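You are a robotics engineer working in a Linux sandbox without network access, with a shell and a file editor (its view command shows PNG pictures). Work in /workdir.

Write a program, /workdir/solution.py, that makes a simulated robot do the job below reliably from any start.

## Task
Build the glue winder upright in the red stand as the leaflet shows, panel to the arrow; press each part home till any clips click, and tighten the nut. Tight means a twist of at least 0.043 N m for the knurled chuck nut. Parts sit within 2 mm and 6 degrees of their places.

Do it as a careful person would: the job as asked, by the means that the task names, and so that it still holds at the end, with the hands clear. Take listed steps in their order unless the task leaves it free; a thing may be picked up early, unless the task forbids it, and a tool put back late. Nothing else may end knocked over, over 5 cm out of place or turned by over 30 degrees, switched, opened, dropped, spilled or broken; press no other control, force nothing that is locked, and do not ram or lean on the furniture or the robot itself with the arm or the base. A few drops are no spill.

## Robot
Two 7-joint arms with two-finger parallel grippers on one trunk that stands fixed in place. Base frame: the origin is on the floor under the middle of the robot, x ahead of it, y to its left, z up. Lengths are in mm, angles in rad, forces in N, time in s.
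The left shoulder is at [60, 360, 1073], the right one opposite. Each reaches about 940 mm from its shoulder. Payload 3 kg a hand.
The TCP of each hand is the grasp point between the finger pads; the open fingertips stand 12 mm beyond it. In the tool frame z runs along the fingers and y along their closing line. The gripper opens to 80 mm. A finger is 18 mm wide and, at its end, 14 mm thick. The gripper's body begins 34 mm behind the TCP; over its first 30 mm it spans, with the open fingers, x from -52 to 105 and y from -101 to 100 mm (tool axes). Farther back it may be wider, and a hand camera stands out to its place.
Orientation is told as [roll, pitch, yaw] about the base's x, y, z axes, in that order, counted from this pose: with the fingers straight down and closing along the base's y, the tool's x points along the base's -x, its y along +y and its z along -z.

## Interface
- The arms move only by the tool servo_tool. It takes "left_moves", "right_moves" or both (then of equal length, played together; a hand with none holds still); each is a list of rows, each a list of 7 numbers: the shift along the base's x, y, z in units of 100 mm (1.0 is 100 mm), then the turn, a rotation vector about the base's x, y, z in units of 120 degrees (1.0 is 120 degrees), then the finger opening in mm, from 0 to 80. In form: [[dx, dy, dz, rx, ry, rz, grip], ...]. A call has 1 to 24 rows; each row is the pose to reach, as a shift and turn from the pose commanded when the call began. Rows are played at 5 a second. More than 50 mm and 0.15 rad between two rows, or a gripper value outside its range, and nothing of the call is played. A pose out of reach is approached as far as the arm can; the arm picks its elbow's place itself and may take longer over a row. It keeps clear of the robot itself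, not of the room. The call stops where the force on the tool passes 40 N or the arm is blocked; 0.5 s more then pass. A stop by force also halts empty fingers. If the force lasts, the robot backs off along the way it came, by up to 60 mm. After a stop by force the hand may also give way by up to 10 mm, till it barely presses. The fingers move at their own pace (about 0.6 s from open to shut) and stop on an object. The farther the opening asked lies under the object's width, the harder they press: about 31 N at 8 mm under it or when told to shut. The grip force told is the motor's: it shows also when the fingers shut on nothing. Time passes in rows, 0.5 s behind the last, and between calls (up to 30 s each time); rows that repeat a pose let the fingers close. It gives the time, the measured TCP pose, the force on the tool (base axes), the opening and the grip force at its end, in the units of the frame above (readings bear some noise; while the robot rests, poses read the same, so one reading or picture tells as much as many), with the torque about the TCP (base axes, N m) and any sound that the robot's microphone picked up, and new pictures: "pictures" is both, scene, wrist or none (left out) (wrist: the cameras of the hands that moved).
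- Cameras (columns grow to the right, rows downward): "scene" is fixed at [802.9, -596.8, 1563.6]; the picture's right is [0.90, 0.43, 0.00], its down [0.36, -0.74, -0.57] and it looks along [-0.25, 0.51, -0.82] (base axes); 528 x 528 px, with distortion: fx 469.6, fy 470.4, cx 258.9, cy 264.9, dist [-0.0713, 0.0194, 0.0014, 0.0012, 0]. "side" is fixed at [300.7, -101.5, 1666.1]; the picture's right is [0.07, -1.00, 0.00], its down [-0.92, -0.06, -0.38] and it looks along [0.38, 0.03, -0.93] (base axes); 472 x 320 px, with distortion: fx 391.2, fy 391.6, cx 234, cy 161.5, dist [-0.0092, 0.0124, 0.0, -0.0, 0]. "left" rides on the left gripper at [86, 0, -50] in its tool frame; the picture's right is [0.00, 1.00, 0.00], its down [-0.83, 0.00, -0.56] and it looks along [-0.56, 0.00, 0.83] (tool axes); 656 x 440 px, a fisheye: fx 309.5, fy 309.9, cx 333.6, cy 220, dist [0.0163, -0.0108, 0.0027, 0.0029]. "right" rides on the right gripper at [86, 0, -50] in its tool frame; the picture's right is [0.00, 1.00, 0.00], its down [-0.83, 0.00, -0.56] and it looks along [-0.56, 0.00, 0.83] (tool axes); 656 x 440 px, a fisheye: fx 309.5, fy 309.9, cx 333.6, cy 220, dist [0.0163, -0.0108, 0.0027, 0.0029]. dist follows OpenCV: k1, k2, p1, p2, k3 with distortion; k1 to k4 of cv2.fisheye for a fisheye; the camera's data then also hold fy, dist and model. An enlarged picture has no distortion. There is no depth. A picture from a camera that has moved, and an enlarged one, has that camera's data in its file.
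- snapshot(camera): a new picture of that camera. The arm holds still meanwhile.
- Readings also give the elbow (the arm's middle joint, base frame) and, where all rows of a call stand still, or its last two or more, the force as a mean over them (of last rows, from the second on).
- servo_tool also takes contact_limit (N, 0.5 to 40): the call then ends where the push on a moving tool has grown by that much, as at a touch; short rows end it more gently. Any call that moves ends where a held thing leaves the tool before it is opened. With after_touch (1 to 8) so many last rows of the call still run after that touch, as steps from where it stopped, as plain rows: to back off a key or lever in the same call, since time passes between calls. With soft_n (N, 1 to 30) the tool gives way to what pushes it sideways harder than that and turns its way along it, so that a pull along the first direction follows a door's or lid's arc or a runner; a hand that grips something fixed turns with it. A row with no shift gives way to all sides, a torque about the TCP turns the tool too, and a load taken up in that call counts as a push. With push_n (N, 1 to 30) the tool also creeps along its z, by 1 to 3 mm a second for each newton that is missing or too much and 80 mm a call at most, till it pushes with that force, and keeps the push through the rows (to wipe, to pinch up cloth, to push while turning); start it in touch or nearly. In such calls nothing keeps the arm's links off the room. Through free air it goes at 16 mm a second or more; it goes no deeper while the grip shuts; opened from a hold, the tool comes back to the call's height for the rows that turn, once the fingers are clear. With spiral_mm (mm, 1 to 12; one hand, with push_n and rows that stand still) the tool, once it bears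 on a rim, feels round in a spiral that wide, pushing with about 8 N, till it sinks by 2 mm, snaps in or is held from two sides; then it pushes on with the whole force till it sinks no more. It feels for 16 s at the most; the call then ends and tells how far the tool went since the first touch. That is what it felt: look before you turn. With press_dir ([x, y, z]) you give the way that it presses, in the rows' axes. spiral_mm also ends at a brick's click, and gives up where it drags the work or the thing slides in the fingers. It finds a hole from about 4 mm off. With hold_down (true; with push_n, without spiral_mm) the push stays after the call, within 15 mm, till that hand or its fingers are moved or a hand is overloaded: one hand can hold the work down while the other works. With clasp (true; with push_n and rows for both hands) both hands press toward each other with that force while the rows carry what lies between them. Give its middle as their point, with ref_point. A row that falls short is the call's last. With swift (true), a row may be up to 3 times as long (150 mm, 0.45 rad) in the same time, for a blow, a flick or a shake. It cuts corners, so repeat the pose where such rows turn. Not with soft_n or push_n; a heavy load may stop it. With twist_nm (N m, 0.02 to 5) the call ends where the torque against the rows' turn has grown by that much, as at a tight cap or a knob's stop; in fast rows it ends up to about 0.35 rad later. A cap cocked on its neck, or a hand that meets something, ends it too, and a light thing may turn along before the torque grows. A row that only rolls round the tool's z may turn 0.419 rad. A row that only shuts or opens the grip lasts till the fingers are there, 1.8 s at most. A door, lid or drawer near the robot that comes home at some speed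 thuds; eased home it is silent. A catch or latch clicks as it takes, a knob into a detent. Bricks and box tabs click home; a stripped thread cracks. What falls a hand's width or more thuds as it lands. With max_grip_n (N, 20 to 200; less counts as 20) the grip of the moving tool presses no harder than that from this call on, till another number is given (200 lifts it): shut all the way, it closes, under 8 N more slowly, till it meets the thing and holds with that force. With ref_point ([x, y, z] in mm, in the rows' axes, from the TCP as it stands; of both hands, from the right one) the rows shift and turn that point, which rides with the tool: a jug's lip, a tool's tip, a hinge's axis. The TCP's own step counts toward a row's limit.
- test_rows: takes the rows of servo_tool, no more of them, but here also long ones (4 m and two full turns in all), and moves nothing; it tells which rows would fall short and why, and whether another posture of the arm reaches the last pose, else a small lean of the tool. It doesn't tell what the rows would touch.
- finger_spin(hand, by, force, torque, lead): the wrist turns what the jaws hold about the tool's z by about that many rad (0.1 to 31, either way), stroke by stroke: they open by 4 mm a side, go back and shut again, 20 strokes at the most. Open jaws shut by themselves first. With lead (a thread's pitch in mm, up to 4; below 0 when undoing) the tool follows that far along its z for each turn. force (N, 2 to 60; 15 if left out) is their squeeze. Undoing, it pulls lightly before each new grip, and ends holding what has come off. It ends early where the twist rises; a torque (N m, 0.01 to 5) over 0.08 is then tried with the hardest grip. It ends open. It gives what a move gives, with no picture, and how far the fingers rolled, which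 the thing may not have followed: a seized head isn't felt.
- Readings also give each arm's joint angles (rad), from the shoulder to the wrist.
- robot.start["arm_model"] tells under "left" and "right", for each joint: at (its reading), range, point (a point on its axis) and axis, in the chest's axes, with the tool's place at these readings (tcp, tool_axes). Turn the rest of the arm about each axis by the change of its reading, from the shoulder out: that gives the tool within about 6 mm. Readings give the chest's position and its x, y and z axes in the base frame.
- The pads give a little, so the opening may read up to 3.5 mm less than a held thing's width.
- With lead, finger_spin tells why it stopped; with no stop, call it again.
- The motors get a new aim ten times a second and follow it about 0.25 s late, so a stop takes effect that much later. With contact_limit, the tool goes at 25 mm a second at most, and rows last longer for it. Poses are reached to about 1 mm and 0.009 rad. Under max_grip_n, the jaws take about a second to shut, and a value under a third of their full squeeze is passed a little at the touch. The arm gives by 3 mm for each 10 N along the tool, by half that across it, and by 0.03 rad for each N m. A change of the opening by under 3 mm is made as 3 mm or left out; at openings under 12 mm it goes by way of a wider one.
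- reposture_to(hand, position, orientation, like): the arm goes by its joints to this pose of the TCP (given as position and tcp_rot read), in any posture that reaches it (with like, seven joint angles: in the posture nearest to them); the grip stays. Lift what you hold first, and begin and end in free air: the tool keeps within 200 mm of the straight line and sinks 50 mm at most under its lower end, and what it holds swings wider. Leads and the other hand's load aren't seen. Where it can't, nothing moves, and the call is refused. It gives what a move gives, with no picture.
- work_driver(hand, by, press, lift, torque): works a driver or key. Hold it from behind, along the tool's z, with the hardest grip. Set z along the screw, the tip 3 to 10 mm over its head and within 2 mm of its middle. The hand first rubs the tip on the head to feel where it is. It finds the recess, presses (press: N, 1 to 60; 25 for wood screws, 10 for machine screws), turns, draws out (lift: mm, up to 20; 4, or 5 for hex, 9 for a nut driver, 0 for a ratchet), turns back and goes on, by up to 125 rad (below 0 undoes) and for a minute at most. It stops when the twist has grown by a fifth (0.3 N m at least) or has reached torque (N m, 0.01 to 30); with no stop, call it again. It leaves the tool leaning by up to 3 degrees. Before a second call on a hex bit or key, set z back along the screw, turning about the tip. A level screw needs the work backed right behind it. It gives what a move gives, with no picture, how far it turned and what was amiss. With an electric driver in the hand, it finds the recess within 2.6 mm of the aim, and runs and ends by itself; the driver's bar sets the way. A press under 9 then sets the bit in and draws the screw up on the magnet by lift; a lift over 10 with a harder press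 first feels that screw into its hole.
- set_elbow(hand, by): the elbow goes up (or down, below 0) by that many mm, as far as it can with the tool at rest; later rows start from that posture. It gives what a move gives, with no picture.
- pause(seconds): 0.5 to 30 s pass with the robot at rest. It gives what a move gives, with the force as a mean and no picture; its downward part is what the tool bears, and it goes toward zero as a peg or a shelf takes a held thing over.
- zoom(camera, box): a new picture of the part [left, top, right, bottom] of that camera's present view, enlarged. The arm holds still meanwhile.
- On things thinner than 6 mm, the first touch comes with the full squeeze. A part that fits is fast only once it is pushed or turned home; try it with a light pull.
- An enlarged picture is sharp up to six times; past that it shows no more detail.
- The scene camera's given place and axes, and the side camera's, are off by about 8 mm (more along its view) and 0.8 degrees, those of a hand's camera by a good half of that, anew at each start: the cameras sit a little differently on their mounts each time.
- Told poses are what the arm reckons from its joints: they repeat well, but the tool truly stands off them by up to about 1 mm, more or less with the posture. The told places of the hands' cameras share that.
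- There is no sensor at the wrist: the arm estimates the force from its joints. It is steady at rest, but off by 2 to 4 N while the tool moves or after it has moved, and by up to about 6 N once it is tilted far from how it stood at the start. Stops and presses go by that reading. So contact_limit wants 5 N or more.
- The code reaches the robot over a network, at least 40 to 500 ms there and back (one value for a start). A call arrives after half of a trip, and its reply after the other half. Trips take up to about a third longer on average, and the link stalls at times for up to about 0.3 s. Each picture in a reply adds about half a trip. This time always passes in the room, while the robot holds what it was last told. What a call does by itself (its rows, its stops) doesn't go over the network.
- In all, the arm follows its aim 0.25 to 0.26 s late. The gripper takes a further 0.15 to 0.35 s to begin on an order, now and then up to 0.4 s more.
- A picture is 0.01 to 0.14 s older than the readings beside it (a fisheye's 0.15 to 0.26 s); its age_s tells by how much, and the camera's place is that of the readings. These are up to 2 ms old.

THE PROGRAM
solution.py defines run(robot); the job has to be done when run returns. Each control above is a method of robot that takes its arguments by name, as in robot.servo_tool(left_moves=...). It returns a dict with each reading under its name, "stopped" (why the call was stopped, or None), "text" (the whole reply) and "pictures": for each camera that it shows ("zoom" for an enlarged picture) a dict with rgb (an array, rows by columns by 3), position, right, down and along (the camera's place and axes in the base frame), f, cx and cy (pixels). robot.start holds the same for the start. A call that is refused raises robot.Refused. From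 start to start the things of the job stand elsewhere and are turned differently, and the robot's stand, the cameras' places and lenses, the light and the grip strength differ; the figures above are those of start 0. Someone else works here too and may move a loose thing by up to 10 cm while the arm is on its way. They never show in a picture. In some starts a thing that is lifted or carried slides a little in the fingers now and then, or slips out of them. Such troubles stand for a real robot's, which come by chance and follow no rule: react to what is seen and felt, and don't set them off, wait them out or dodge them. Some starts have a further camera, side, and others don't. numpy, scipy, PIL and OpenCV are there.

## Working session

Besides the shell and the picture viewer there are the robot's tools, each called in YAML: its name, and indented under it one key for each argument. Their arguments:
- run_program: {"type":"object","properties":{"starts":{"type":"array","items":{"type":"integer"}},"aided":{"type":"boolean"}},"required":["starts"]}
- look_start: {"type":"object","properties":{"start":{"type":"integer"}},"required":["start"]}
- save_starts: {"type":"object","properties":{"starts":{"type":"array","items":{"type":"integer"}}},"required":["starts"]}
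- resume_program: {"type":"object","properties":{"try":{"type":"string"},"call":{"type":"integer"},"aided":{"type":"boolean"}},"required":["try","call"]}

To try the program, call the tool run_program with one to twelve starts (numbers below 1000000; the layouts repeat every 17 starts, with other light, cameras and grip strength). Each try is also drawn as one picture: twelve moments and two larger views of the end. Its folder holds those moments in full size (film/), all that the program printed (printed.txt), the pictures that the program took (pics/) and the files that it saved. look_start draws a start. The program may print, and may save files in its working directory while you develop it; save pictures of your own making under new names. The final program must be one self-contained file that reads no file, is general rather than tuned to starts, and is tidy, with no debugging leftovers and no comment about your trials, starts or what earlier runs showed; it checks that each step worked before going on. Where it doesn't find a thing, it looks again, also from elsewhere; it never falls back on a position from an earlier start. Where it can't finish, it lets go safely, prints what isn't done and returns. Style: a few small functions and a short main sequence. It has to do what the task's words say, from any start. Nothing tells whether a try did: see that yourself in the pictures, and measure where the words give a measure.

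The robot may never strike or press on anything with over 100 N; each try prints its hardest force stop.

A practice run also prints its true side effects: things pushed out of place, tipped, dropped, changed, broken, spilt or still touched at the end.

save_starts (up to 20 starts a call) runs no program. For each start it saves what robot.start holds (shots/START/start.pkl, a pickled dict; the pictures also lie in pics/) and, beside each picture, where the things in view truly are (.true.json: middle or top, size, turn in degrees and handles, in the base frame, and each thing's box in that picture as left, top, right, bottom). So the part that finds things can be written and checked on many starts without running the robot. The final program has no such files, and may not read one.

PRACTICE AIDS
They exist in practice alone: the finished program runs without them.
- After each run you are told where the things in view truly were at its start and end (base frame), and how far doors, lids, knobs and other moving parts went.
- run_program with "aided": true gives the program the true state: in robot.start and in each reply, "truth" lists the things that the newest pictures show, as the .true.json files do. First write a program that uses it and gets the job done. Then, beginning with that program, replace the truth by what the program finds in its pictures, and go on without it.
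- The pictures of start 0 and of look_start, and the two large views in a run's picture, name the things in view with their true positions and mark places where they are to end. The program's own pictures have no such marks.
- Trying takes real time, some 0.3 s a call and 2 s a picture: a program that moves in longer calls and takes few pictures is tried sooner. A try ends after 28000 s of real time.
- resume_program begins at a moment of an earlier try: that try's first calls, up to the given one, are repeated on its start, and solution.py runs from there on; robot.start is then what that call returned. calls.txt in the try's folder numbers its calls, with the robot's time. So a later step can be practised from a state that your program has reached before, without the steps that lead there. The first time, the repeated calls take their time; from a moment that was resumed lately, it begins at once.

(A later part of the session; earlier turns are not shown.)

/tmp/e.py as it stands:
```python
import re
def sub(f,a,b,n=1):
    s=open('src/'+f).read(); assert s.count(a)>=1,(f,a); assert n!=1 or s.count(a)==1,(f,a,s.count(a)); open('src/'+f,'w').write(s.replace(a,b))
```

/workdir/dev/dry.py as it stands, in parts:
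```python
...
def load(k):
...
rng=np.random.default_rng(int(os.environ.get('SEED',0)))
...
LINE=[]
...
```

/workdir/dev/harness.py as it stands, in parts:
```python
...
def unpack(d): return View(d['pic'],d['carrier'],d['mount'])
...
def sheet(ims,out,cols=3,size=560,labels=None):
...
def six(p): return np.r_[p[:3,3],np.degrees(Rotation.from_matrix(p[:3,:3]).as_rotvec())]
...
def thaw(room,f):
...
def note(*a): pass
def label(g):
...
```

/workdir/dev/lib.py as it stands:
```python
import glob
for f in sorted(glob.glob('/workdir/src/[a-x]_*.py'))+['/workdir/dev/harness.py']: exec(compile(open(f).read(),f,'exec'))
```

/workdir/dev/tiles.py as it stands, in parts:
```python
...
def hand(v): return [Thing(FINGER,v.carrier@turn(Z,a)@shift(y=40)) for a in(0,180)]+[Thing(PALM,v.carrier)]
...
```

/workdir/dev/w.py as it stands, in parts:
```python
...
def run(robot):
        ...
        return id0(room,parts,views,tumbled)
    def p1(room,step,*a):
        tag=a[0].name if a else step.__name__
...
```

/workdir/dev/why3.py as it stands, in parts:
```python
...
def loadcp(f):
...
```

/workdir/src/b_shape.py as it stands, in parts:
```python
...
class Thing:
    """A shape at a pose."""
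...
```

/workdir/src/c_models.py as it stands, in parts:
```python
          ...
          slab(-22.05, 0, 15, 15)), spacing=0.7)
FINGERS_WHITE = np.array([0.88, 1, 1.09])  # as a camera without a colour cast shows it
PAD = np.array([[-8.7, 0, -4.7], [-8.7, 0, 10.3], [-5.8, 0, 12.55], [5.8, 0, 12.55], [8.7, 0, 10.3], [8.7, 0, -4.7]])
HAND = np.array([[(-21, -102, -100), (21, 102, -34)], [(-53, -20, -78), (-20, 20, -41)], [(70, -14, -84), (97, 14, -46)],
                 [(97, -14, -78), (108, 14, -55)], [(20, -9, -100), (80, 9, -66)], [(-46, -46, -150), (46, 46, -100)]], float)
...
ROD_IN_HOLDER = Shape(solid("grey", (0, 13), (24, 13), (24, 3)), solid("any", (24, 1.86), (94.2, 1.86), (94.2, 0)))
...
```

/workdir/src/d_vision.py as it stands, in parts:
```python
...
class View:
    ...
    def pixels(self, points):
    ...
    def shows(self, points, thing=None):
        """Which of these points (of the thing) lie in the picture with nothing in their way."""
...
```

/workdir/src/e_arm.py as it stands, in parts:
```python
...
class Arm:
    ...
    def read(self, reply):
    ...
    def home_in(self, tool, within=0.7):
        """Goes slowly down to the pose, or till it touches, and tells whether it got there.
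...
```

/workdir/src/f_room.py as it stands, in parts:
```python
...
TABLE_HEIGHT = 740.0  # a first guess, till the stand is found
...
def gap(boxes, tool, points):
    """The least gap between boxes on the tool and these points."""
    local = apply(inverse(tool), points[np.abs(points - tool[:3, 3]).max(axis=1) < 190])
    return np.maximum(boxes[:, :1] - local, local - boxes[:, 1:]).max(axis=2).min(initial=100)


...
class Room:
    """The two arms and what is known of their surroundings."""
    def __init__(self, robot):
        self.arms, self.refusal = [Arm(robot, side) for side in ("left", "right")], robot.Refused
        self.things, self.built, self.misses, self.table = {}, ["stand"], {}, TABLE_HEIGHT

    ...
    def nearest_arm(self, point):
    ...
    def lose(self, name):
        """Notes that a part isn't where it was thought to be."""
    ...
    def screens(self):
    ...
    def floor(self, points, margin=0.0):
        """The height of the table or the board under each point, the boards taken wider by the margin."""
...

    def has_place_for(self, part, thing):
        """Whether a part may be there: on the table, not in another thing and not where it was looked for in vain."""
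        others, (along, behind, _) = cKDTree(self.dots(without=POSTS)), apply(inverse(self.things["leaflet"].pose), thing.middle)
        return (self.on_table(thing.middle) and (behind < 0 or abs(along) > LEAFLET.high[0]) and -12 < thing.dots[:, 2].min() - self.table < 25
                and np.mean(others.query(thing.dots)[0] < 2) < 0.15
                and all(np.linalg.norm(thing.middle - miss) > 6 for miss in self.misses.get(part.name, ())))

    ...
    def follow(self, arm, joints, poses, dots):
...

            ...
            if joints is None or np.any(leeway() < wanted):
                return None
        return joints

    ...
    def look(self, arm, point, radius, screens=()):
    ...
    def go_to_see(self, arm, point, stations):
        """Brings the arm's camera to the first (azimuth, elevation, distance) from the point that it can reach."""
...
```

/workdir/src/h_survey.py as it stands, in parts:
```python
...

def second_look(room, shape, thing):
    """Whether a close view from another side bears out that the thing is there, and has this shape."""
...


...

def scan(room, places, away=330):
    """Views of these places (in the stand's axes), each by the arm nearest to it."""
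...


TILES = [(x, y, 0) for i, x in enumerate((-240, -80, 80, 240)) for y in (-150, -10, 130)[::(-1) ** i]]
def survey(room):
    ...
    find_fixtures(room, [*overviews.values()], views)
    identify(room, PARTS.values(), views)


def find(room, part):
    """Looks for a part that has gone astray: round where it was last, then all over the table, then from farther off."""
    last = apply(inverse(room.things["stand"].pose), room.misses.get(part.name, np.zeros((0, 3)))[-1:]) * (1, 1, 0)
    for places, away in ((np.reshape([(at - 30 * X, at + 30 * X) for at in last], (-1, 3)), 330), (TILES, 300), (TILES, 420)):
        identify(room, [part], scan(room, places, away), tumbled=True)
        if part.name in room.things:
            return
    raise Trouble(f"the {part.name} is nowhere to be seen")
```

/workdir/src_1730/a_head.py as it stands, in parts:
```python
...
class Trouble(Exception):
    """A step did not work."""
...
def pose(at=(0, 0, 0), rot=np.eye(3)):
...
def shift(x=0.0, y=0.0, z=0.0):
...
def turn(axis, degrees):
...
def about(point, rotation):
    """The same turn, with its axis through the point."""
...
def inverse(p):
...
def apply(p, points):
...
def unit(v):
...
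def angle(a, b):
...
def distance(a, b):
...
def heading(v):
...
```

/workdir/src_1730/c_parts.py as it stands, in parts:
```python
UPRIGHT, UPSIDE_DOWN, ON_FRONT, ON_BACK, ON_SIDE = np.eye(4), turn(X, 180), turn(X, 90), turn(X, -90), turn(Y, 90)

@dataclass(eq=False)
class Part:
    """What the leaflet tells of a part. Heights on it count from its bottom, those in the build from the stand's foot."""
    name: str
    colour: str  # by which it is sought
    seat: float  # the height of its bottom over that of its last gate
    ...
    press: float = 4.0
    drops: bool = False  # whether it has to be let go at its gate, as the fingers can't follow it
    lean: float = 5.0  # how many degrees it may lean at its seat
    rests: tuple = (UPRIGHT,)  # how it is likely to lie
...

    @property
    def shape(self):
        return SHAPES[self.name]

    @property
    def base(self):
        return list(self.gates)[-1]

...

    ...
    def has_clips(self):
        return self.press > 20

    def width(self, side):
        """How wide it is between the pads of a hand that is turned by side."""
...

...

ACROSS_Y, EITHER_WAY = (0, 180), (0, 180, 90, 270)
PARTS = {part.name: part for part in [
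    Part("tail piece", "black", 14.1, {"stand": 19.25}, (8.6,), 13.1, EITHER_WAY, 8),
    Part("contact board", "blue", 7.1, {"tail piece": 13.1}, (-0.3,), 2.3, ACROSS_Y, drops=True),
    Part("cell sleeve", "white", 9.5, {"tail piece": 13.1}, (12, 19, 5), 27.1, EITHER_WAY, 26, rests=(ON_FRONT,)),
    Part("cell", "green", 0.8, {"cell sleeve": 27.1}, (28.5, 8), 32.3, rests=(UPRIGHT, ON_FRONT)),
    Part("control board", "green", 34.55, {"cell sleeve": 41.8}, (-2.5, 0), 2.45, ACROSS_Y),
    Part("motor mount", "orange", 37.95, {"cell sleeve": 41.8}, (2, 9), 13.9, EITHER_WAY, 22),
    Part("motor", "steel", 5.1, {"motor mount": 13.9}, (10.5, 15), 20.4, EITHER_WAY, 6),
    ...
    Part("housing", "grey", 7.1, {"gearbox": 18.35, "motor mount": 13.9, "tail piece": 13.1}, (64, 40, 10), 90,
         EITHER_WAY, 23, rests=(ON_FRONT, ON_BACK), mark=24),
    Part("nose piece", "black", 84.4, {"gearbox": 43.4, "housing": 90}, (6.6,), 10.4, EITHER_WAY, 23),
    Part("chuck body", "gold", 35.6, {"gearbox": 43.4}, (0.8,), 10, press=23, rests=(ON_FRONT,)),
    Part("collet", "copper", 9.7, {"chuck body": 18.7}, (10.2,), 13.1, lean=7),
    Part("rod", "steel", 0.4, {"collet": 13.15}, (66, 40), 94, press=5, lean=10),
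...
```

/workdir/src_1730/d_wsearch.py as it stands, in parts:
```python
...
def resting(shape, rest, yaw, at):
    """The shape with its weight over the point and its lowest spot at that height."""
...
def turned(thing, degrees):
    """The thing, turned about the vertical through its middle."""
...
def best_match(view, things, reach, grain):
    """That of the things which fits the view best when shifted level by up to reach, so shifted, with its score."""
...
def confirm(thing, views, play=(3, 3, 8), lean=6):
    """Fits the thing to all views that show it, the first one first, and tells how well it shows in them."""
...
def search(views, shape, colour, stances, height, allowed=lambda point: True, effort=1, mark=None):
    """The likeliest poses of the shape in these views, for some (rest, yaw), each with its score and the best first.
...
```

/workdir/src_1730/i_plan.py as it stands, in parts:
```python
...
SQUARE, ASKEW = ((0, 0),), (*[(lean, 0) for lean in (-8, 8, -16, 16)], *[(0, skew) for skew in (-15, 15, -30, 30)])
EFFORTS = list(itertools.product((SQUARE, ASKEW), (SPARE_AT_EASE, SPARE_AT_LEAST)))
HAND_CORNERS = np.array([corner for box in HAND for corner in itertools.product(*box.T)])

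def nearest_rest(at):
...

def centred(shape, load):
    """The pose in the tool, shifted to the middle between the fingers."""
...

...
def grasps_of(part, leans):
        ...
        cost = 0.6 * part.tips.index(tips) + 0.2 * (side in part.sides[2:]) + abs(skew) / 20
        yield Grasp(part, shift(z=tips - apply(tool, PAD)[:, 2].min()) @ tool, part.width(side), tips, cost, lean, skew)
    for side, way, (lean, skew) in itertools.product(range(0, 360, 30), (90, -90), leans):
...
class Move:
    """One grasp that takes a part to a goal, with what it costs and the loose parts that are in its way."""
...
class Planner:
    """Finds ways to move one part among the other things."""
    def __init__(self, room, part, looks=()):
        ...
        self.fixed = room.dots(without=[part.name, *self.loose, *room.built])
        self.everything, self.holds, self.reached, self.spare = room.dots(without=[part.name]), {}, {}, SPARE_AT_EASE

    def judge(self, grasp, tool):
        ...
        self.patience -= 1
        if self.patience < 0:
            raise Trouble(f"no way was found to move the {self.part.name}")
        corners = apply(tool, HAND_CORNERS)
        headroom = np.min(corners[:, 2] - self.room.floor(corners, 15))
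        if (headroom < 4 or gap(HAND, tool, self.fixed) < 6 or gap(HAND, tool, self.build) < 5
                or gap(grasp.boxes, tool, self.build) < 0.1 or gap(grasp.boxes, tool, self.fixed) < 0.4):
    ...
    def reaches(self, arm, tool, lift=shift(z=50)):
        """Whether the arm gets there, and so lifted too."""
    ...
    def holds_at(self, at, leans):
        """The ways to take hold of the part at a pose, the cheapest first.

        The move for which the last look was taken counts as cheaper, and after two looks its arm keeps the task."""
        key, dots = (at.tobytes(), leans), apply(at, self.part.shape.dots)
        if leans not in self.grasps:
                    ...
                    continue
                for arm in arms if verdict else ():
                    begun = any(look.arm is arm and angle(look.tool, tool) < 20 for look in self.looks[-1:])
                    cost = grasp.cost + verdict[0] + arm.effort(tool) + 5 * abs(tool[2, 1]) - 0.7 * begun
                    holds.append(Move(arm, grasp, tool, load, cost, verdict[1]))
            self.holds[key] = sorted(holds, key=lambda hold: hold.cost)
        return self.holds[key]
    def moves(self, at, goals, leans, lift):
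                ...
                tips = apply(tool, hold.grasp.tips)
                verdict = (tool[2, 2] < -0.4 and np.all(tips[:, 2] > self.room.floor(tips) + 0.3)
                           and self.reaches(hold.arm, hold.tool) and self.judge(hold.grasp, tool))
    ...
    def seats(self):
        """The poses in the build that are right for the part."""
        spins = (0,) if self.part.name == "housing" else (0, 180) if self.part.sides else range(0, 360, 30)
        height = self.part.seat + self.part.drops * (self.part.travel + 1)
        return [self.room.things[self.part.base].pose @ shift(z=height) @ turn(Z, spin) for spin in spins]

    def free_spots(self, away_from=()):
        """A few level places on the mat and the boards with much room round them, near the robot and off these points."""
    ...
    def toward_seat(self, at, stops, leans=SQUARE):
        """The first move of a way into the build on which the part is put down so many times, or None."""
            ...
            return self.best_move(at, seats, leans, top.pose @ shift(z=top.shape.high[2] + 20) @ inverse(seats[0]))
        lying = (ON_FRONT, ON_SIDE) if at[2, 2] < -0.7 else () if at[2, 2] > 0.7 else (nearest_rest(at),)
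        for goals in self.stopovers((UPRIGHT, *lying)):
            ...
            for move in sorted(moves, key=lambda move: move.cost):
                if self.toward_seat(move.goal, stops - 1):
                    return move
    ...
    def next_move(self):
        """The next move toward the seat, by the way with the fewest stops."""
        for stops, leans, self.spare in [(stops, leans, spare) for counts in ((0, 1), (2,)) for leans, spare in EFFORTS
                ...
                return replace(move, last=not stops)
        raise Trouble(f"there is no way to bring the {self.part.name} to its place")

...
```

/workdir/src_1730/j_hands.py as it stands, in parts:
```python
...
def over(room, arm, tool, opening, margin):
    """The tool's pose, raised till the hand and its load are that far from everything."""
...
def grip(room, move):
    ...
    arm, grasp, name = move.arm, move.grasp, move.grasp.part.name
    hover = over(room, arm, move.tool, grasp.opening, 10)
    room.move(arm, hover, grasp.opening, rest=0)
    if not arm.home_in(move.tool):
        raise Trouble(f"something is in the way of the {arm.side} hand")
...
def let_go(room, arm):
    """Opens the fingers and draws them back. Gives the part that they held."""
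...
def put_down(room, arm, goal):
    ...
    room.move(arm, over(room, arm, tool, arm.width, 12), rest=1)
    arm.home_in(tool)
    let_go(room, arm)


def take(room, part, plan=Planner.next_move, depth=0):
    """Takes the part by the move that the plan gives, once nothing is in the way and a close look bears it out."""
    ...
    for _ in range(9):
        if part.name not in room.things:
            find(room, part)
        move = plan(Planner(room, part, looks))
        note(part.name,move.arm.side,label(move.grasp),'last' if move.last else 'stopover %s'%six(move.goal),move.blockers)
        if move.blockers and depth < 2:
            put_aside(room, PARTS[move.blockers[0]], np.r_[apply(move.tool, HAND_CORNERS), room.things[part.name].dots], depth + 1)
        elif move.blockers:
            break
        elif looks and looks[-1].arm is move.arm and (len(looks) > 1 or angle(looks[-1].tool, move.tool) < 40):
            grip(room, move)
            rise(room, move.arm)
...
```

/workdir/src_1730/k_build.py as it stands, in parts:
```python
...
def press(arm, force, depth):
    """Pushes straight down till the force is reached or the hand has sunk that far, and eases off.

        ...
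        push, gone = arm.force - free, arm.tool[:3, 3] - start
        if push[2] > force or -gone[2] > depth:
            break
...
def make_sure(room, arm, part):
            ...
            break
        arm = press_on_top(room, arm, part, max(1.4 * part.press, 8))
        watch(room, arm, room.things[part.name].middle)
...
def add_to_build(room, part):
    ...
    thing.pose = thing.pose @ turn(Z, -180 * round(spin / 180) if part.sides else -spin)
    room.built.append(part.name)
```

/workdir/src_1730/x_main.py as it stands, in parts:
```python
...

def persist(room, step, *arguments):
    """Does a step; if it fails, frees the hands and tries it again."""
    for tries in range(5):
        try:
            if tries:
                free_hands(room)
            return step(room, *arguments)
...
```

```bash
cd /workdir; cat > /tmp/e2.py <<'E'
exec(open('/tmp/e.py').read())
sub('c_models.py','[0.88, 1, 1.09]','[0.88, 1, 1.07]')
# stances
s=open('src/c_parts.py').read()
i=s.index('    def width(self, side):'); j=s.index('ACROSS_Y, EITHER_WAY')
s=s[:i]+'''    def width(self, side, tips):
        """How wide it is between the pads of a hand that is turned by side and reaches down to that height."""
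        corners = self.shape.triangles.reshape(-1, 3)
        return 2 * np.max(corners[corners[:, 2] > tips] @ turn(Z, side)[:3, 1])

    def stances(self, rests):
        """These rests, each with the yaws in which to look for it."""
        count = int(np.clip(self.shape.radius, 12, 30))
        return [(rest, 180 * i / count) for rest in rests
                for i in range(2 * count if abs(rest[2, 2]) < 0.5 else count if self.sides else 1)]

    def guises(self, tumbled):
        """How it may show, each a shape with its stances and how likely that is."""
        others = [rest for rest in (UPRIGHT, UPSIDE_DOWN, ON_FRONT, *((ON_BACK, ON_SIDE) if self.sides else ()))
                  if tumbled and not any(rest is likely for likely in self.rests)]
        return [(ROD_IN_HOLDER if self.name == "rod" else self.shape, self.stances(self.rests), 1.0),
                *[(self.shape, self.stances([rest]), 0.9) for rest in others]]


'''+s[j:]
open('src/c_parts.py','w').write(s)
sub('i_plan.py','part.width(side), tips','part.width(side, tips), tips')
s=open('src/h_survey.py').read()
i=s.index('def second_look('); j=s.index('def scan(')
s=s[:i]+'''def close_views(room, thing):
    """Close views of the thing from two sides, as far as an arm gets there."""
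    arm = room.nearest_arm(thing.middle)
    facing = heading(thing.middle - arm.chain.points[0])
    for way in (1, -1):
        if room.go_to_see(arm, thing.middle, [(facing + way * aside, elevation, away) for away, elevation in (
                (230, 55), (330, 50), (450, 45)) for aside in (40, 20, 0, -20, -40)]):
            yield room.look(arm, thing.middle, thing.shape.radius + 25, room.screens())


def second_look(room, thing):
    """Whether a close view from another side bears out that the thing is there."""
    view = next(close_views(room, thing), None)
    if not view:
        return False
    thing.pose = best_match(view, [turned(thing, yaw) for yaw in (0, -5, 5)], 12, 0.5)[1].pose
    return confirm(thing, [view], play=(3, 3, 1)) > 0.22


def identify(room, parts, views, tumbled=False):
    """Notes those of the parts that the views show, the surest first and no two in one place."""
    for effort in (1, 3, 8):
        for view in views:
            view.screens += [thing for thing in room.screens() if thing not in view.screens]
        found = [(likely * score, part, seen) for part in parts if part.name not in room.things
                 for shape, stances, likely in part.guises(tumbled)
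                 for score, seen in search(views, shape, part.colour, stances, room.table + 4, room.on_table, effort, part.mark)]
        for score, part, seen in sorted(found, key=lambda each: -each[0]):
            if score > 0.26 / effort ** 0.4 and part.name not in room.things and room.has_place_for(part, seen.pose):
                if score > 0.45 or second_look(room, seen):
                    room.things[part.name] = Thing(part.shape, seen.pose)


'''+s[j:]
i=s.index('    identify(room, PARTS.values(), views)')
s=s[:i]+'''    identify(room, PARTS.values(), views)
    for part in PARTS.values():
        if part.name not in room.things:
            find(room, part)


def find(room, part):
    """Looks for a part that has gone astray: round where it was last, then all over the table, then from farther off.

    Once it is spotted, two close views show how it lies. Tells whether it was found."""
    last = apply(inverse(room.things["stand"].pose), room.misses.get(part.name, np.zeros((0, 3)))[-1:]) * (1, 1, 0)
    for places, away in ((np.reshape([(at - 30 * X, at + 30 * X) for at in last], (-1, 3)), 330), (TILES, 300), (TILES, 420)):
        identify(room, [part], scan(room, places, away), tumbled=True)
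        if part.name in room.things:
            views, spotted = [*close_views(room, room.things[part.name])], room.things.pop(part.name)
            identify(room, [part], views, tumbled=True)
            room.things.setdefault(part.name, spotted)
            return True
    return False
'''
open('src/h_survey.py','w').write(s)
sub('f_room.py','''    def has_place_for(self, part, thing):
        """Whether a part may be there: on the table, not in another thing and not where it was looked for in vain."""
''','''    def has_place_for(self, part, at):
        """Whether a part may be there: on the table, not in another thing and not where it was twice sought in vain."""
        thing = Thing(part.shape, at)
''')
sub('f_room.py','''and all(np.linalg.norm(thing.middle - miss) > 6 for miss in self.misses.get(part.name, ())))''','''and sum(np.linalg.norm(thing.middle - miss) < 6 for miss in self.misses.get(part.name, ())) < 2)''')
sub('f_room.py','''self.things, self.built, self.misses, self.table = {}, ["stand"], {}, TABLE_HEIGHT''','''self.things, self.built, self.table = {}, ["stand"], TABLE_HEIGHT
        self.misses, self.tried = {}, []  # where parts were sought in vain, and where the hands have gripped in this step''')
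# planner
sub('i_plan.py','''        if self.patience < 0:
            raise Trouble(f"no way was found to move the {self.part.name}")
        corners''','''        corners''')
sub('i_plan.py','''        if (headroom < 4 or gap(HAND''','''        if (self.patience < 0 or headroom < 4 or gap(HAND''')
sub('i_plan.py','''        The move for which the last look was taken counts as cheaper, and after two looks its arm keeps the task."""''','''        The move for which the last look was taken counts as cheaper, and after two looks its arm keeps the task.
        A hold that has come to nothing counts as dearer, and isn't tried a third time."""''')
sub('i_plan.py','''                for arm in arms if verdict else ():
                    begun = any(look.arm is arm and angle(look.tool, tool) < 20 for look in self.looks[-1:])
                    cost = grasp.cost + verdict[0] + arm.effort(tool) + 5 * abs(tool[2, 1]) - 0.7 * begun
                    holds.append(Move(arm, grasp, tool, load, cost, verdict[1]))
''','''                tries = verdict and sum(distance(tool, each) < 8 and angle(tool, each) < 14 for each in self.room.tried)
                if verdict and tries < 2:
                    cost = grasp.cost + verdict[0] + 5 * abs(tool[2, 1]) + 3 * tries + 3 / np.clip(gap(grasp.boxes, tool, self.fixtures), 0.5, 10)
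                    for arm in arms:
                        begun = any(look.arm is arm and angle(look.tool, tool) < 20 for look in self.looks[-1:])
                        holds.append(Move(arm, grasp, tool, load, cost + arm.effort(tool) - 0.7 * begun, verdict[1]))
''')
sub('i_plan.py','''        self.everything, self.holds,''','''        self.fixtures = np.r_[self.fixed, room.things["stand"].dots]
        self.everything, self.holds,''')
sub('i_plan.py','''        lying = (ON_FRONT, ON_SIDE) if at[2, 2] < -0.7 else () if at[2, 2] > 0.7 else (nearest_rest(at),)''','''        lying = ALL_BUT_LYING if at[2, 2] < -0.7 else () if at[2, 2] > 0.7 else (nearest_rest(at),)''')
sub('i_plan.py','if self.toward_seat(move.goal, stops - 1):','if self.toward_seat(at_rest(self.room, self.part, move.goal), stops - 1):')
sub('i_plan.py','''HAND_CORNERS =''','''ALL_BUT_LYING = turn(X, 105), turn(Y, 105)  # as far as a hand can turn a part that stands upside down; it tips the rest
HAND_CORNERS =''')
sub('i_plan.py','''def centred(''','''def at_rest(room, part, at):
    """The pose into which the part tips when it is let go just over the floor."""
    up, middle = at[:3, :3] @ nearest_rest(at)[2, :3], apply(at, part.shape.middle)
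    at = about(middle, turn(unit(np.cross(up, Z)), np.degrees(np.arccos(min(up[2], 1))))) @ at
    return shift(z=room.floor(middle) - apply(at, part.shape.skin)[:, 2].min()) @ at


def centred(''')
sub('i_plan.py','''        """The next move toward the seat, by the way with the fewest stops."""''','''        """The next move toward the seat, by the way with the fewest stops; None if there is no way."""''')
sub('i_plan.py','''        raise Trouble(f"there is no way to bring the {self.part.name} to its place")''','''        return None''')
sub('j_hands.py','''        if part.name not in room.things:
            find(room, part)
        move = plan(Planner(room, part, looks))
        note(part.name,move.arm.side,label(move.grasp),'last' if move.last else 'stopover %s'%six(move.goal),move.blockers)
        if move.blockers and depth < 2:
            put_aside(room, PARTS[move.blockers[0]], np.r_[apply(move.tool, HAND_CORNERS), room.things[part.name].dots], depth + 1)
        elif move.blockers:
            break
        elif looks and looks[-1].arm is move.arm and (len(looks) > 1 or angle(looks[-1].tool, move.tool) < 40):
''','''        if part.name not in room.things and not find(room, part):
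            raise Trouble(f"the {part.name} is nowhere to be seen")
        move = plan(Planner(room, part, looks))
        note(part.name,*((move.arm.side,label(move.grasp),'last' if move.last else 'stopover %s'%six(move.goal),move.blockers) if move else ('NO WAY',six(room.things[part.name].pose))))
        if not move:
            room.lose(part.name)
            raise Trouble(f"there is no way to bring the {part.name} to its place")
        if move.blockers and depth < 2:
            needed = np.r_[apply(move.tool, HAND_CORNERS), room.things[part.name].dots]
            persist(room, put_aside, PARTS[move.blockers[0]], needed, depth + 1, tries=2)
        elif move.blockers:
            break
        elif looks and looks[-1].arm is move.arm and (len(looks) > 1 or angle(looks[-1].tool, move.tool) < 40):
''')
sub('j_hands.py','''    hover = over(room, arm, move.tool, grasp.opening, 10)
''','''    hover = over(room, arm, move.tool, grasp.opening, 10)
    room.tried.append(move.tool)
''')
sub('j_hands.py','''    arm.home_in(tool)
    let_go(room, arm)
''','''    arm.home_in(tool)
    thing = let_go(room, arm)
    if abs(goal[2, 2] - ALL_BUT_LYING[0][2, 2]) < 0.01:
        thing.pose = at_rest(room, arm.grasp.part, thing.pose)
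''')
sub('k_build.py','''    room.built.append(part.name)''','''    room.built.append(part.name)
    room.tried.clear()''')
sub('x_main.py','''def persist(room, step, *arguments):
    """Does a step; if it fails, frees the hands and tries it again."""
    for tries in range(5):
        try:
            if tries:
''','''def persist(room, step, *arguments, tries=6):
    """Does a step; if it fails, frees the hands and tries it again."""
    for again in range(tries):
        try:
            if again:
''')
# click ends a press
sub('k_build.py','''"""Pushes straight down till the force is reached or the hand has sunk that far, and eases off.''','''"""Pushes straight down till clips click, the force is reached or the hand has sunk that far, and eases off.''')
sub('k_build.py','''        if push[2] > force or -gone[2] > depth:''','''        if arm.clicked and push[2] > 12 or push[2] > force or -gone[2] > depth:''')
s=open('src/c_parts.py').read()
for a,b in (('EITHER_WAY, 26,','EITHER_WAY, CLIPS,'),('EITHER_WAY, 22)','EITHER_WAY, CLIPS)'),('EITHER_WAY, 23,','EITHER_WAY, CLIPS,'),('EITHER_WAY, 23)','EITHER_WAY, CLIPS)'),('press=23','press=CLIPS'),('return self.press > 20','return self.press == CLIPS'),
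  ('\n\n\n@dataclass(eq=False)\nclass Part','\nCLIPS = 27.0  # the hardest push on a part with clips; it slips in the fingers beyond that\n\n\n@dataclass(eq=False)\nclass Part'),('(8.6,), 13.1','(8.6, 0), 13.1')):
    assert s.count(a)==1,a; s=s.replace(a,b)
open('src/c_parts.py','w').write(s)
sub('k_build.py','max(1.4 * part.press, 8)','max(1.15 * part.press, 8)')
E
python3 /tmp/e2.py; sed -i 's/def p1(room,step,\*a):/def p1(room,step,*a,**kw):\n        if kw: return p0(room,step,*a,**kw)/' dev/w.py
cat > dev/tumble.py <<'E'
import sys; args=sys.argv[1:]; sys.argv=sys.argv[:1]
exec(open('dev/why3.py').read())
# each part in each rest at a free place: is there a way?
for k in args:
  for n,part in PARTS.items():
    out=[]
    for rn,rest in (('up',UPRIGHT),('down',UPSIDE_DOWN),('front',ON_FRONT),('side',ON_SIDE)):
        if rn=='side' and not part.sides or n in('contact board','control board') and rn!='up' or n=='rod' and rn!='front': continue
        R,room=load(k); LINE.clear()
        for m,p in PARTS.items():
            if m==n: break
            room.things[m]=Thing(p.shape,room.things[p.base].pose@shift(z=p.seat)); room.built.append(m)
        if n not in room.things: continue
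        spots=Planner(room,part).free_spots(); spot=spots[rng.integers(len(spots))]
        room.things[n]=resting(part.shape,rest,rng.uniform(0,360),spot); t0=time.time()
        try: build_in(room,part); res=' '.join(l.split(':')[1] for l in LINE)
        except Trouble as e: res='!!! '+' '.join(l.split(':')[1] for l in LINE)+' '+str(e)[:40]
        out.append('%s: %s%s'%(rn,res,' (%.0fs)'%(time.time()-t0) if time.time()-t0>8 else ''))
    print(k,n,' | '.join(out),flush=True)
E
(timeout 560 python3 dev/tumble.py 40 > /tmp/t1.txt 2>&1 &  timeout 560 python3 dev/tumble.py 42 > /tmp/t2.txt 2>&1; wait); cat /tmp/t1.txt /tmp/t2.txt
```

```text
(no output)
```

```bash
cd /workdir; cat /tmp/t1.txt; head -3 dev/why3.py; sed -i '1s/.*/import sys; args=sys.argv[1:]; sys.argv=sys.argv[:1]; todo=args/; s/^for k in args:/for k in todo:/' dev/tumble.py; (timeout 560 python3 dev/tumble.py 40 > /tmp/t1.txt 2>&1 &  timeout 560 python3 dev/tumble.py 42 > /tmp/t2.txt 2>&1; wait); cat /tmp/t1.txt /tmp/t2.txt
```

```text
import sys; args=sys.argv[1:]; sys.argv=sys.argv[:1]
exec(open('dev/dry.py').read())
def loadcp(f):
40 tail piece up: l180/0 | down: l270/-135>lay l270/-90>lay l90/60 | front: l90/90>lay l270/-90>lay l90/60 | side: l0/-90>lay l270/-90>lay r180/60
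40 contact board up: l0/0
40 cell sleeve up: l180/0 | down: l270/-135>lay l270/-45 | front: l0/0>up l270/-50 | side: l180/60>up l180/0
40 cell up: l210/0 | down: r180/150>lay l270/60 | front: l270/60
40 control board up: !!!  there is no way to bring the control boa
40 motor mount up: l0/0 | down: r90/150>lay l270/-50 | front: l270/-60 | side: r180/60
40 motor up: l0/0 | down: r270/-135>lay l270/-60 | front: l270/-60 | side: l0/-90>lay r0/-60
40 gearbox up: l180/0 | down: l270/-135>lay l270/-50 | front: l270/-60 | side: r0/-60
40 bearing up: l60/0 | down: !!!  there is no way to bring the bearing to  | front: !!!  there is no way to bring the bearing to  (154s)
40 housing up: l0/0 | down: l270/-120>lay l270/-60 | front: l90/60 | side: r180/60
40 nose piece up: l0/0 | down: !!!  there is no way to bring the nose piece  | front: l270/-50 | side: l0/-90>lay r0/-45
40 chuck body 
40 collet up: l90/0 | down: !!!  there is no way to bring the collet to i | front: !!!  there is no way to bring the collet to i (174s)
42 tail piece up: r270/0 | down: l90/150>lay r180/0>up r60/0>up r270/-90>lay r270/-40 (12s) | front: l90/60 | side: r180/0>up r180/60
42 contact board up: r180/0
42 cell sleeve up: r0/0 | down: r270/-135>lay l90/60 (9s) | front: l90/60 | side: r0/-45
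42 cell up: r0/0 | down: r90/150>lay r270/60 (14s) | front: r270/60
42 control board up: r180/0
42 motor mount up: r90/0 | down: r270/-135>lay l90/60 | front: r90/90>lay l270/-50 | side: r0/-50
42 motor up: r0/0 | down: r270/-135>lay l270/-50 | front: l270/-60 | side: r0/-45
42 gearbox up: r0/0 | down: r270/-135L-16S0>lay l270/-50 (12s) | front: l90/60 | side: r0/-60
42 bearing up: r90/0 | down: !!!  there is no way to bring the bearing to  | front: !!!  there is no way to bring the bearing to  (145s)
42 housing up: r0/0 | down: r0/-120>lay r0/-45 | front: l270/-50 | side: r0/-90>lay r0/-45
42 nose piece up: r0/0 | down: !!!  there is no way to bring the nose piece  | front: l270/-60L8S0 | side: r180/60
42 chuck body up: r60/0 | down: l270/-135L-8S0>lay r90/-50 (12s) | front: r90/-50
42 collet up: r0/0 | down: !!!  there is no way to bring the collet to i | front: !!!  there is no way to bring the collet to i (132s)
42 rod front: !!!  there is no way to bring the rod to its  (69s)
42 nut up: l330/40 (15s) | down: r270/-135L-8S0>lay r90/-60 (22s) | front: r270/60
```

```bash
cd /workdir; cat > /tmp/s.py <<'E'
import sys; sys.argv=sys.argv[:1]
exec(open('dev/why3.py').read())
n='control board'; part=PARTS[n]
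R,room=load(40)
for m,p in PARTS.items():
    if m==n: break
    room.things[m]=Thing(p.shape,room.things[p.base].pose@shift(z=p.seat)); room.built.append(m)
for spot in Planner(room,part).free_spots():
    for dz in (0,.3,-.3):
        room.things[n]=resting(part.shape,UPRIGHT,rng.uniform(0,360),spot+dz*Z); pl=Planner(room,part)
        print(spot,dz,[label(h.grasp) for h in pl.holds_at(pl.at,SQUARE)],bool(pl.toward_seat(pl.at,0)))
E
timeout 100 python3 /tmp/s.py
```

```text
[508.53  -6.61 739.82] 0 ['180/0', '180/0', '0/0', '0/0', '180/0', '180/0', '0/0', '0/0'] True
[508.53  -6.61 739.82] 0.3 ['180/0', '0/0', '180/0', '0/0', '180/0', '0/0', '180/0', '0/0'] True
[508.53  -6.61 739.82] -0.3 ['0/0', '0/0', '180/0', '180/0', '0/0', '0/0', '180/0', '180/0'] True
[565.05 134.83 744.82] 0 ['0/0', '0/0', '180/0', '180/0', '0/0', '0/0', '180/0', '180/0'] True
[565.05 134.83 744.82] 0.3 ['0/0', '180/0', '180/0', '0/0', '0/0', '180/0', '180/0', '0/0'] True
[565.05 134.83 744.82] -0.3 ['0/0', '180/0', '0/0', '180/0', '0/0', '180/0', '0/0', '180/0'] True
[480.18 163.09 744.82] 0 ['180/0', '0/0', '180/0', '180/0', '0/0', '0/0', '180/0', '0/0'] True
[480.18 163.09 744.82] 0.3 ['0/0', '180/0', '180/0', '0/0', '0/0', '180/0', '180/0', '0/0'] True
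[480.18 163.09 744.82] -0.3 ['180/0', '0/0', '180/0', '180/0', '0/0', '0/0', '180/0', '0/0'] True
[423.64  78.21 739.82] 0 [] False
[423.64  78.21 739.82] 0.3 [] False
[423.64  78.21 739.82] -0.3 [] False
[579.14 276.26 744.82] 0 [] False
[579.14 276.26 744.82] 0.3 ['0/0', '180/0', '0/0', '0/0', '180/0', '180/0', '0/0', '180/0'] True
[579.14 276.26 744.82] -0.3 ['0/0', '180/0', '180/0', '0/0', '180/0', '0/0', '180/0', '0/0'] True
```

```bash
cd /workdir; cat > /tmp/e3.py <<'E'
exec(open('/tmp/e.py').read())
sub('c_parts.py','''    drops: bool = False  # whether it has to be let go at its gate, as the fingers can't follow it
''','''    slides: float = 0.0  # how far it may be left to slide home, where the fingers can't follow it
''')
sub('c_parts.py','''    @property
    def has_clips''','''    @property
    def drops(self):
        """Whether it has to be let go before it is in its gate."""
        return self.slides > self.travel

    @property
    def has_clips''')
sub('c_parts.py','drops=True','slides=7')
sub('c_parts.py','(10.2,), 13.1, lean=7','(10.2, 5), 13.1, slides=5.5, lean=7')
sub('i_plan.py','''        height = self.part.seat + self.part.drops * (self.part.travel + 1)
        return [self.room.things[self.part.base].pose @ shift(z=height) @ turn(Z, spin) for spin in spins]''','''        seat = self.room.things[self.part.base].pose @ shift(z=self.part.seat + self.part.slides)
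        return [seat @ turn(Z, spin) for spin in spins]''')
sub('i_plan.py','''verdict = (tool[2, 2] < -0.4 and np.all''','''verdict = (tool[2, 2] < (0.1 if self.part.name == "rod" else -0.4) and np.all''')
E
python3 /tmp/e3.py; sed -i "s/  for n,part in PARTS.items():/  for n,part in [x for x in PARTS.items() if x[0] in os.environ.get('P',x[0]).split(',')]:/; s/if rn=='side' and not part.sides/if rn=='down' and n=='collet' or rn=='side' and not part.sides/" dev/tumble.py; export P=collet,rod; (timeout 400 python3 dev/tumble.py 39 46 41 > /tmp/t1.txt 2>&1 &  timeout 400 python3 dev/tumble.py 42 48 40 > /tmp/t2.txt 2>&1; wait); cat /tmp/t1.txt /tmp/t2.txt
```

```text
39 collet up: l210/0 | front: !!!  there is no way to bring the collet to i (162s)
39 rod front: l270/90
46 collet up: l330/0 | front: !!!  there is no way to bring the collet to i (158s)
46 rod front: l270/90
42 collet up: r270/0 | front: !!!  there is no way to bring the collet to i (143s)
42 rod front: l270/90
48 collet up: r330/0 | front: !!!  there is no way to bring the collet to i (119s)
48 rod front: r90/-60
```

```bash
cd /workdir; cat > /tmp/s.py <<'E'
import sys; sys.argv=sys.argv[:1]
exec(open('dev/why3.py').read())
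n='collet'; part=PARTS[n]
R,room=load(40)
for m,p in PARTS.items():
    if m==n: break
    room.things[m]=Thing(p.shape,room.things[p.base].pose@shift(z=p.seat)); room.built.append(m)
spot=Planner(room,part).free_spots()[1]
room.things[n]=resting(part.shape,ON_FRONT,30,spot); pl=Planner(room,part)
H=pl.holds_at(pl.at,SQUARE); print(collections.Counter((label(h.grasp),round(h.grasp.cost,1)) for h in H))
for h in H:
    if abs(h.load[2,2])>.4:
        t=pl.seats()[0]@inverse(h.load); print(label(h.grasp),h.grasp.cost,h.load[:3,3],gap(h.grasp.boxes,t,pl.build),gap(HAND,t,pl.build),t[2,2])
import cProfile,pstats
pl.patience=3000
cProfile.run('print(pl.next_move())','/tmp/p'); pstats.Stats('/tmp/p').sort_stats('cumtime').print_stats(14)
E
timeout 300 python3 /tmp/s.py | cut -c1-600
```

```text
Counter({('end', 0.8): 12, ('270/-90', 0.6): 2, ('90/90', 0.6): 2})
None
Fri Dec 25 17:34:19 2026    /tmp/p

         9362967 function calls (9336236 primitive calls) in 28.999 seconds

   Ordered by: cumulative time
   List reduced from 201 to 14 due to restriction <14>

   ncalls  tottime  percall  cumtime  percall filename:lineno(function)
        1    0.000    0.000   29.002   29.002 {built-in method builtins.exec}
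        1    0.000    0.000   29.002   29.002 <string>:1(<module>)
        1    0.000    0.000   29.002   29.002 /workdir/src/i_plan.py:200(next_move)
   350/12    0.004    0.000   29.002    2.417 /workdir/src/i_plan.py:187(toward_seat)
     2730    0.003    0.000   28.370    0.010 /workdir/src/i_plan.py:158(best_move)
29453/3068    0.015    0.000   28.368    0.009 {built-in method builtins.min}
     4653    0.268    0.000   28.361    0.006 /workdir/src/i_plan.py:143(moves)
     2600    0.002    0.000   24.309    0.009 /workdir/src/i_plan.py:194(<genexpr>)
    16929    0.120    0.000   18.769    0.001 /workdir/src/i_plan.py:94(judge)
    15754    5.988    0.000   18.246    0.001 /workdir/src/f_room.py:22(gap)
   331045   12.816    0.000   12.816    0.000 {method 'reduce' of 'numpy.ufunc' objects}
    71954    0.034    0.000   11.775    0.000 {method 'max' of 'numpy.ndarray' objects}
    20658    0.048    0.000    6.107    0.000 /workdir/src/i_plan.py:108(reaches)
```

```bash
cd /workdir; cat > /tmp/e4.py <<'E'
exec(open('/tmp/e.py').read())
sub('i_plan.py','''(0.1 if self.part.name == "rod" else -0.4)''','''(0.1 if hold.grasp.width < 7 else -0.4)''')
sub('f_room.py','''    """The least gap between boxes on the tool and these points."""
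    local = apply(inverse(tool), points[np.abs(points - tool[:3, 3]).max(axis=1) < 190])
    return np.maximum(boxes[:, :1] - local, local - boxes[:, 1:]).max(axis=2).min(initial=100)''','''    """The least gap between boxes on the tool and these points, up to 25 mm."""
    local, (low, high) = tool[:3, :3].T @ points.T - (tool[:3, 3] @ tool[:3, :3])[:, None], boxes.transpose(1, 2, 0)[..., None]
    local = local[:, None, np.all((local > low.min(axis=1) - 25) & (local < high.max(axis=1) + 25), axis=0)]
    return np.maximum(low - local, local - high).max(axis=0).min(initial=25)''')
E
python3 /tmp/e4.py; timeout 300 python3 /tmp/s.py | cut -c1-200 | grep -v "^ *\(1 \|$\)" | tail -22;  export P=collet; (timeout 400 python3 dev/tumble.py 39 46 41 > /tmp/t1.txt 2>&1 &  timeout 400 python3 dev/tumble.py 42 48 40 > /tmp/t2.txt 2>&1; wait); cat /tmp/t1.txt /tmp/t2.txt; cat dev/dryall.sh
```

```text
       [  0.  ,  -0.  ,  -1.  , 752.92],
       [  0.  ,   0.  ,   0.  ,   1.  ]]), load=array([[ 0.  ,  0.  , -1.  , 13.7 ],
       [ 1.  , -0.  , -0.  ,  0.  ],
       [-0.  , -1.  , -0.  ,  9.97],
       [ 0.  ,  0.  ,  0.  ,  1.  ]]), cost=np.float64(6.551373565371917), blockers=[], goal=array([[  0.97,  -0.26,   0.  , 664.52],
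       [  0.26,   0.97,  -0.  ,  78.15],
       [ -0.  ,   0.  ,   1.  , 872.76],
       [  0.  ,   0.  ,   0.  ,   1.  ]]), last=True)
Fri Dec 25 17:34:52 2026    /tmp/p
         133507 function calls (133043 primitive calls) in 0.122 seconds
   Ordered by: cumulative time
   List reduced from 184 to 14 due to restriction <14>
   ncalls  tottime  percall  cumtime  percall filename:lineno(function)
    400/4    0.000    0.000    0.121    0.030 {built-in method builtins.min}
        4    0.001    0.000    0.121    0.030 /workdir/src/i_plan.py:143(moves)
       61    0.000    0.000    0.097    0.002 /workdir/src/i_plan.py:108(reaches)
       23    0.009    0.000    0.086    0.004 /workdir/src/e_arm.py:50(solve)
       17    0.000    0.000    0.084    0.005 /workdir/src/e_arm.py:65(reach)
       19    0.000    0.000    0.079    0.004 /workdir/src/i_plan.py:155(<genexpr>)
      336    0.013    0.000    0.026    0.000 /workdir/src/e_arm.py:40(forward)
      330    0.006    0.000    0.025    0.000 /workdir/src/a_head.py:63(rotvec)
       36    0.000    0.000    0.019    0.001 /workdir/src/i_plan.py:94(judge)
39 collet up: l210/0 | front: lend>lay l270/90
46 collet up: r30/0 | front: l270/90
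41 collet up: r150/0 | front: r270/90
42 collet up: r270/0 | front: r270/90
48 collet up: r90/0 | front: r270/90
40 collet up: l180/0 | front: l270/90
cd /workdir; S=${1:-dry}; (timeout 560 python3 dev/$S.py 0 36 37 18 20 22 > /tmp/d1.txt 2>&1 &  timeout 560 python3 dev/$S.py 23 24 25 26 29 31 33 > /tmp/d2.txt 2>&1; wait); cat /tmp/d1.txt /tmp/d2.txt | cut -c1-260 | sed 's/  */ /g'
```

```bash
cd /workdir; cat > dev/dryall.sh <<'E'
cd /workdir; S=${1:-dry}; (timeout 560 python3 dev/$S.py 0 36 37 18 20 22 41 42 > /tmp/d1.txt 2>&1 &  timeout 560 python3 dev/$S.py 23 24 25 26 29 31 33 46 48 > /tmp/d2.txt 2>&1; wait); cat /tmp/d1.txt /tmp/d2.txt | cut -c1-260 | sed 's/  */ /g'
E
cat > dev/final.sh <<'E'
#!/bin/bash
cd /workdir; cat src/[a-x]_*.py | grep -vE '^\s*note\(' > solution.py; python3 -m py_compile solution.py && wc -l solution.py; grep -n "note(" solution.py
E
chmod +x dev/final.sh; bash dev/dryall.sh
```

```text
0 L0 houg:r270/-90L-16S0>lay cele:l90/60 cell:l270/60 mott:l0/-15L16S0 houg:r270/-60>up chuy:r90/-90>lay chuy:r90/-50 nutt:r0/40 arcr120 | calls 369 sim 796 short 0 rep 0 cpu 15
36 L2 cele:l90/60 geax:r180/15 houg:r270/-90L16S0>lay houg:l270/-60 chuy:r90/-60 colt:r210/15 nutt:r330/40 arcr120 | calls 347 sim 756 short 0 rep 0 cpu 15
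37 L3 houg:l270/-50>up cele:l270/-45 chuy:r90/-60 nutt:r210/40 arcr120 | calls 338 sim 739 short 0 rep 0 cpu 11
18 L1 colt:r150/0>up chuy:r270/90>lay cele:l270/-45 beag:r0/15 houg:r90/90>lay houg:l90/60 chuy:l90/-45 nutt:r150/40 arcr120 | calls 361 sim 777 short 0 rep 1 cpu 14
20 L3 houg:l90/60>up cele:l270/-45 beag:r90/-15 chuy:r90/-60 nutt:r210/40 arcr120 | calls 337 sim 736 short 8 rise rep 1 cpu 11
22 L5 cele:l270/-45 houg:l270/-60 chuy:l90/-60 nutt:l60/15>up nutt:l60/40 arcl120 | calls 334 sim 725 short 0 rep 1 cpu 16
41 L7 cele:r90/60L-8S0>up houg:l90/105>lay houg:l270/-40 chuy:lendL0S15>lay chuy:r90/-50 colt:r330/-15 nutt:r0/40 arcr120 | calls 369 sim 801 short 0 rep 1 cpu 17
42 L8 cele:l270/-105L16S0>lay nutt:r30/0>up cele:l270/-45 geax:r180/30 beag:r330/-15 houg:r270/-90>lay houg:l90/60 chuy:r90/-50 nutt:r270/40 arcr120 | calls 363 sim 773 short 10 refold_for rep 1 cpu 17
23 L6 cele:l270/-90>lay cele:l90/60 houg:l90/60 chuy:r90/-60 rodd:l30/-15 nutt:l90/40 arcl120 | calls 335 sim 720 short 0 rep 0 cpu 13
24 L7 cell:r180/0>up cele:r90/60L-16S0>up houg:r90/105>lay houg:l90/60>up chuy:lend>lay chuy:r90/-50 colt:r330/-15 nutt:r180/40 arcr112 | calls 376 sim 824 short 0 rep 0 cpu 20
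25 L8 cele:r90/135>lay cele:l90/60 geax:r180/-30 houg:r270/-90>lay houg:r270/-50 chuy:r90/-50 nutt:r210/40 arcr120 | calls 356 sim 784 short 9 refold_for rep 1 cpu 16
26 L9 cele:l90/60 houg:l270/-105>lay houg:l90/60 chuy:r270/60 nutt:r150/40 arcr120 | calls 341 sim 754 short 0 rep 1 cpu 15
29 L12 cele:l270/-50 beag:r150/15 houg:r270/-60L-16S0>up (13s) chuy:rendL-16S0>lay chuy:l90/-50 colt:l270/-15 nutt:l300/40 arcl120 | calls 350 sim 759 short 0 rep 1 cpu 25
31 L14 chuy:r270/90>lay motr:r180/0>up cele:l270/-45 motr:r90/45 geax:r0/-15 houg:r270/-90>lay houg:r270/-60 chuy:l90/-50 nutt:r60/40 arcr120 | calls 374 sim 811 short 0 rep 0 cpu 15
33 L16 cele:r90/90>lay cele:r90/60 houg:r90/90>lay houg:r270/-60 chuy:r90/-90>lay chuy:r90/-50 nutt:r330/40 arcr120 | calls 375 sim 818 short 0 rep 0 cpu 16
46 L12 cele:l270/-50 houg:r270/-60L-16S0>up (12s) colt:l0/-15 nutt:l210/40 arcl120 | calls 322 sim 681 short 0 rep 1 cpu 22
 !! chuck body: missing 
48 L14 motr:r180/0>up cele:l270/-45 geax:r0/30 houg:r270/-60 nutt:r300/40 arcr120 | calls 346 sim 763 short 0 rep 0 cpu 13
 !! chuck body: missing 
```

```bash
cd /workdir; cat > /tmp/s.py <<'E'
import sys; sys.argv=sys.argv[:1]
exec(open('dev/why3.py').read())
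R,room=loadcp('runs/038_start48/cp_withdraw.pkl'); part=PARTS['gearbox']
pl=Planner(room,part)
for h in pl.holds_at(pl.at,SQUARE):
    if h.arm.side=='right': print(label(h.grasp),'%.1f'%h.grasp.cost,'cost %.2f'%h.cost,'gap %.1f'%gap(h.grasp.boxes,h.tool,pl.fixtures),pl.reaches(h.arm,h.tool),h.blockers)
E
timeout 100 python3 /tmp/s.py; cat > dev/tiles2.py <<'E'
exec(open('/workdir/dev/tiles.py').read())
import glob
TINT={39:((.9,1.01),(.9,1.03)),40:((.9,1.06),(.8,1.16)),41:((.88,1.02),(.87,1.06)),42:((.9,1.01),(.89,1.04)),46:((.9,1.1),(.78,1.2)),48:((.88,1.1),(.88,1.1))}
def tiles(f,tint=None):
    o=pickle.load(open(f,'rb')); room=Room(types.SimpleNamespace(start=o['start'],Refused=Trouble)); thaw(room,o['room']); V=[]
    for v in o['views']:
        i=int(np.argmin([np.abs(a.mount-v['mount']).sum() for a in room.arms]))
        if tint: v['pic']['rgb']=np.clip(v['pic']['rgb']/(np.array([tint[i][0],1,tint[i][1]])/FINGERS_WHITE)+.5,0,255).astype(np.uint8)
        V.append(unpack(v)); V[-1].screens=hand(V[-1])
    return room,V,o['truth']
if __name__=='__main__':
  for k in map(int,sys.argv[1:]):
    f=sorted(glob.glob(f'runs/*_start{k}/tiles.pkl'))[-1]; room,views,T=tiles(f,TINT.get(k))
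    for v in views: v.screens+=room.screens()
    part=PARTS['chuck body']; t=T['chuck body']; print(k,'truth',t['centre'],t['yaw'],t['tilt'],'views',len(views))
    for effort in (1,3,8):
        for shape,st,_ in part.guises(False):
            r=search(views,shape,part.colour,st,room.table+4,room.on_table,effort,part.mark); print('  ',effort,[('%.2f'%s,int(np.linalg.norm(x.middle-t['centre']))) for s,x in r[:6]])
    c=np.array(t['centre']); ims=[]
    for v in views:
        if v.shows(c[None])[0]:
            u=v.pixels(c).astype(int); ims.append(np.ascontiguousarray(cv2.copyMakeBorder(v.rgb,60,60,60,60,0)[u[1]:u[1]+120,u[0]:u[0]+120][::-1,::-1]))
    sheet(ims[:4],f'/tmp/c{k}.jpg',cols=4,size=360)
E
timeout 500 python3 dev/tiles2.py 40 46 48; python3 -c "
import cv2,numpy as np
cv2.imwrite('/tmp/a.jpg',np.vstack([cv2.imread(f'/tmp/c{k}.jpg') for k in (40,46,48)]))"
```

```text
0/30 0.6 cost 3.27 gap 6.5 True []
0/40 0.6 cost 3.46 gap 7.6 True []
180/-30 0.6 cost 3.55 gap 6.5 True []
0/45 0.6 cost 3.56 gap 8.2 True []
0/50 0.6 cost 3.85 gap 8.5 True []
0/30 0.0 cost 4.13 gap 1.6 True []
0/40 0.0 cost 4.69 gap 1.4 True []
40 truth [539.0, -36.0, 746.0] -138.0 90 views 12
   1 [('0.40', 1), ('0.22', 75), ('0.17', 82)]
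   3 [('0.40', 1), ('0.22', 75), ('0.17', 82), ('0.17', 82), ('0.17', 81)]
   8 [('0.40', 1), ('0.22', 75), ('0.17', 82), ('0.17', 82), ('0.17', 81)]
46 truth [722.0, -154.0, 751.0] -24.0 102 views 12
   1 [('0.53', 1)]
   3 [('0.53', 1), ('0.27', 380), ('0.25', 380), ('0.24', 380), ('0.24', 380), ('0.23', 381)]
   8 [('0.53', 1), ('0.27', 380), ('0.25', 380), ('0.25', 380), ('0.24', 380), ('0.24', 379)]
48 truth [581.0, -385.0, 748.0] 50.0 116 views 12
   1 [('0.29', 0), ('0.23', 121), ('0.23', 121), ('0.23', 121), ('0.22', 121), ('0.19', 1)]
   3 [('0.29', 0), ('0.29', 0), ('0.29', 0), ('0.28', 1), ('0.27', 0), ('0.27', 122)]
   8 [('0.29', 0), ('0.29', 0), ('0.29', 0), ('0.28', 1), ('0.27', 0), ('0.27', 122)]
```

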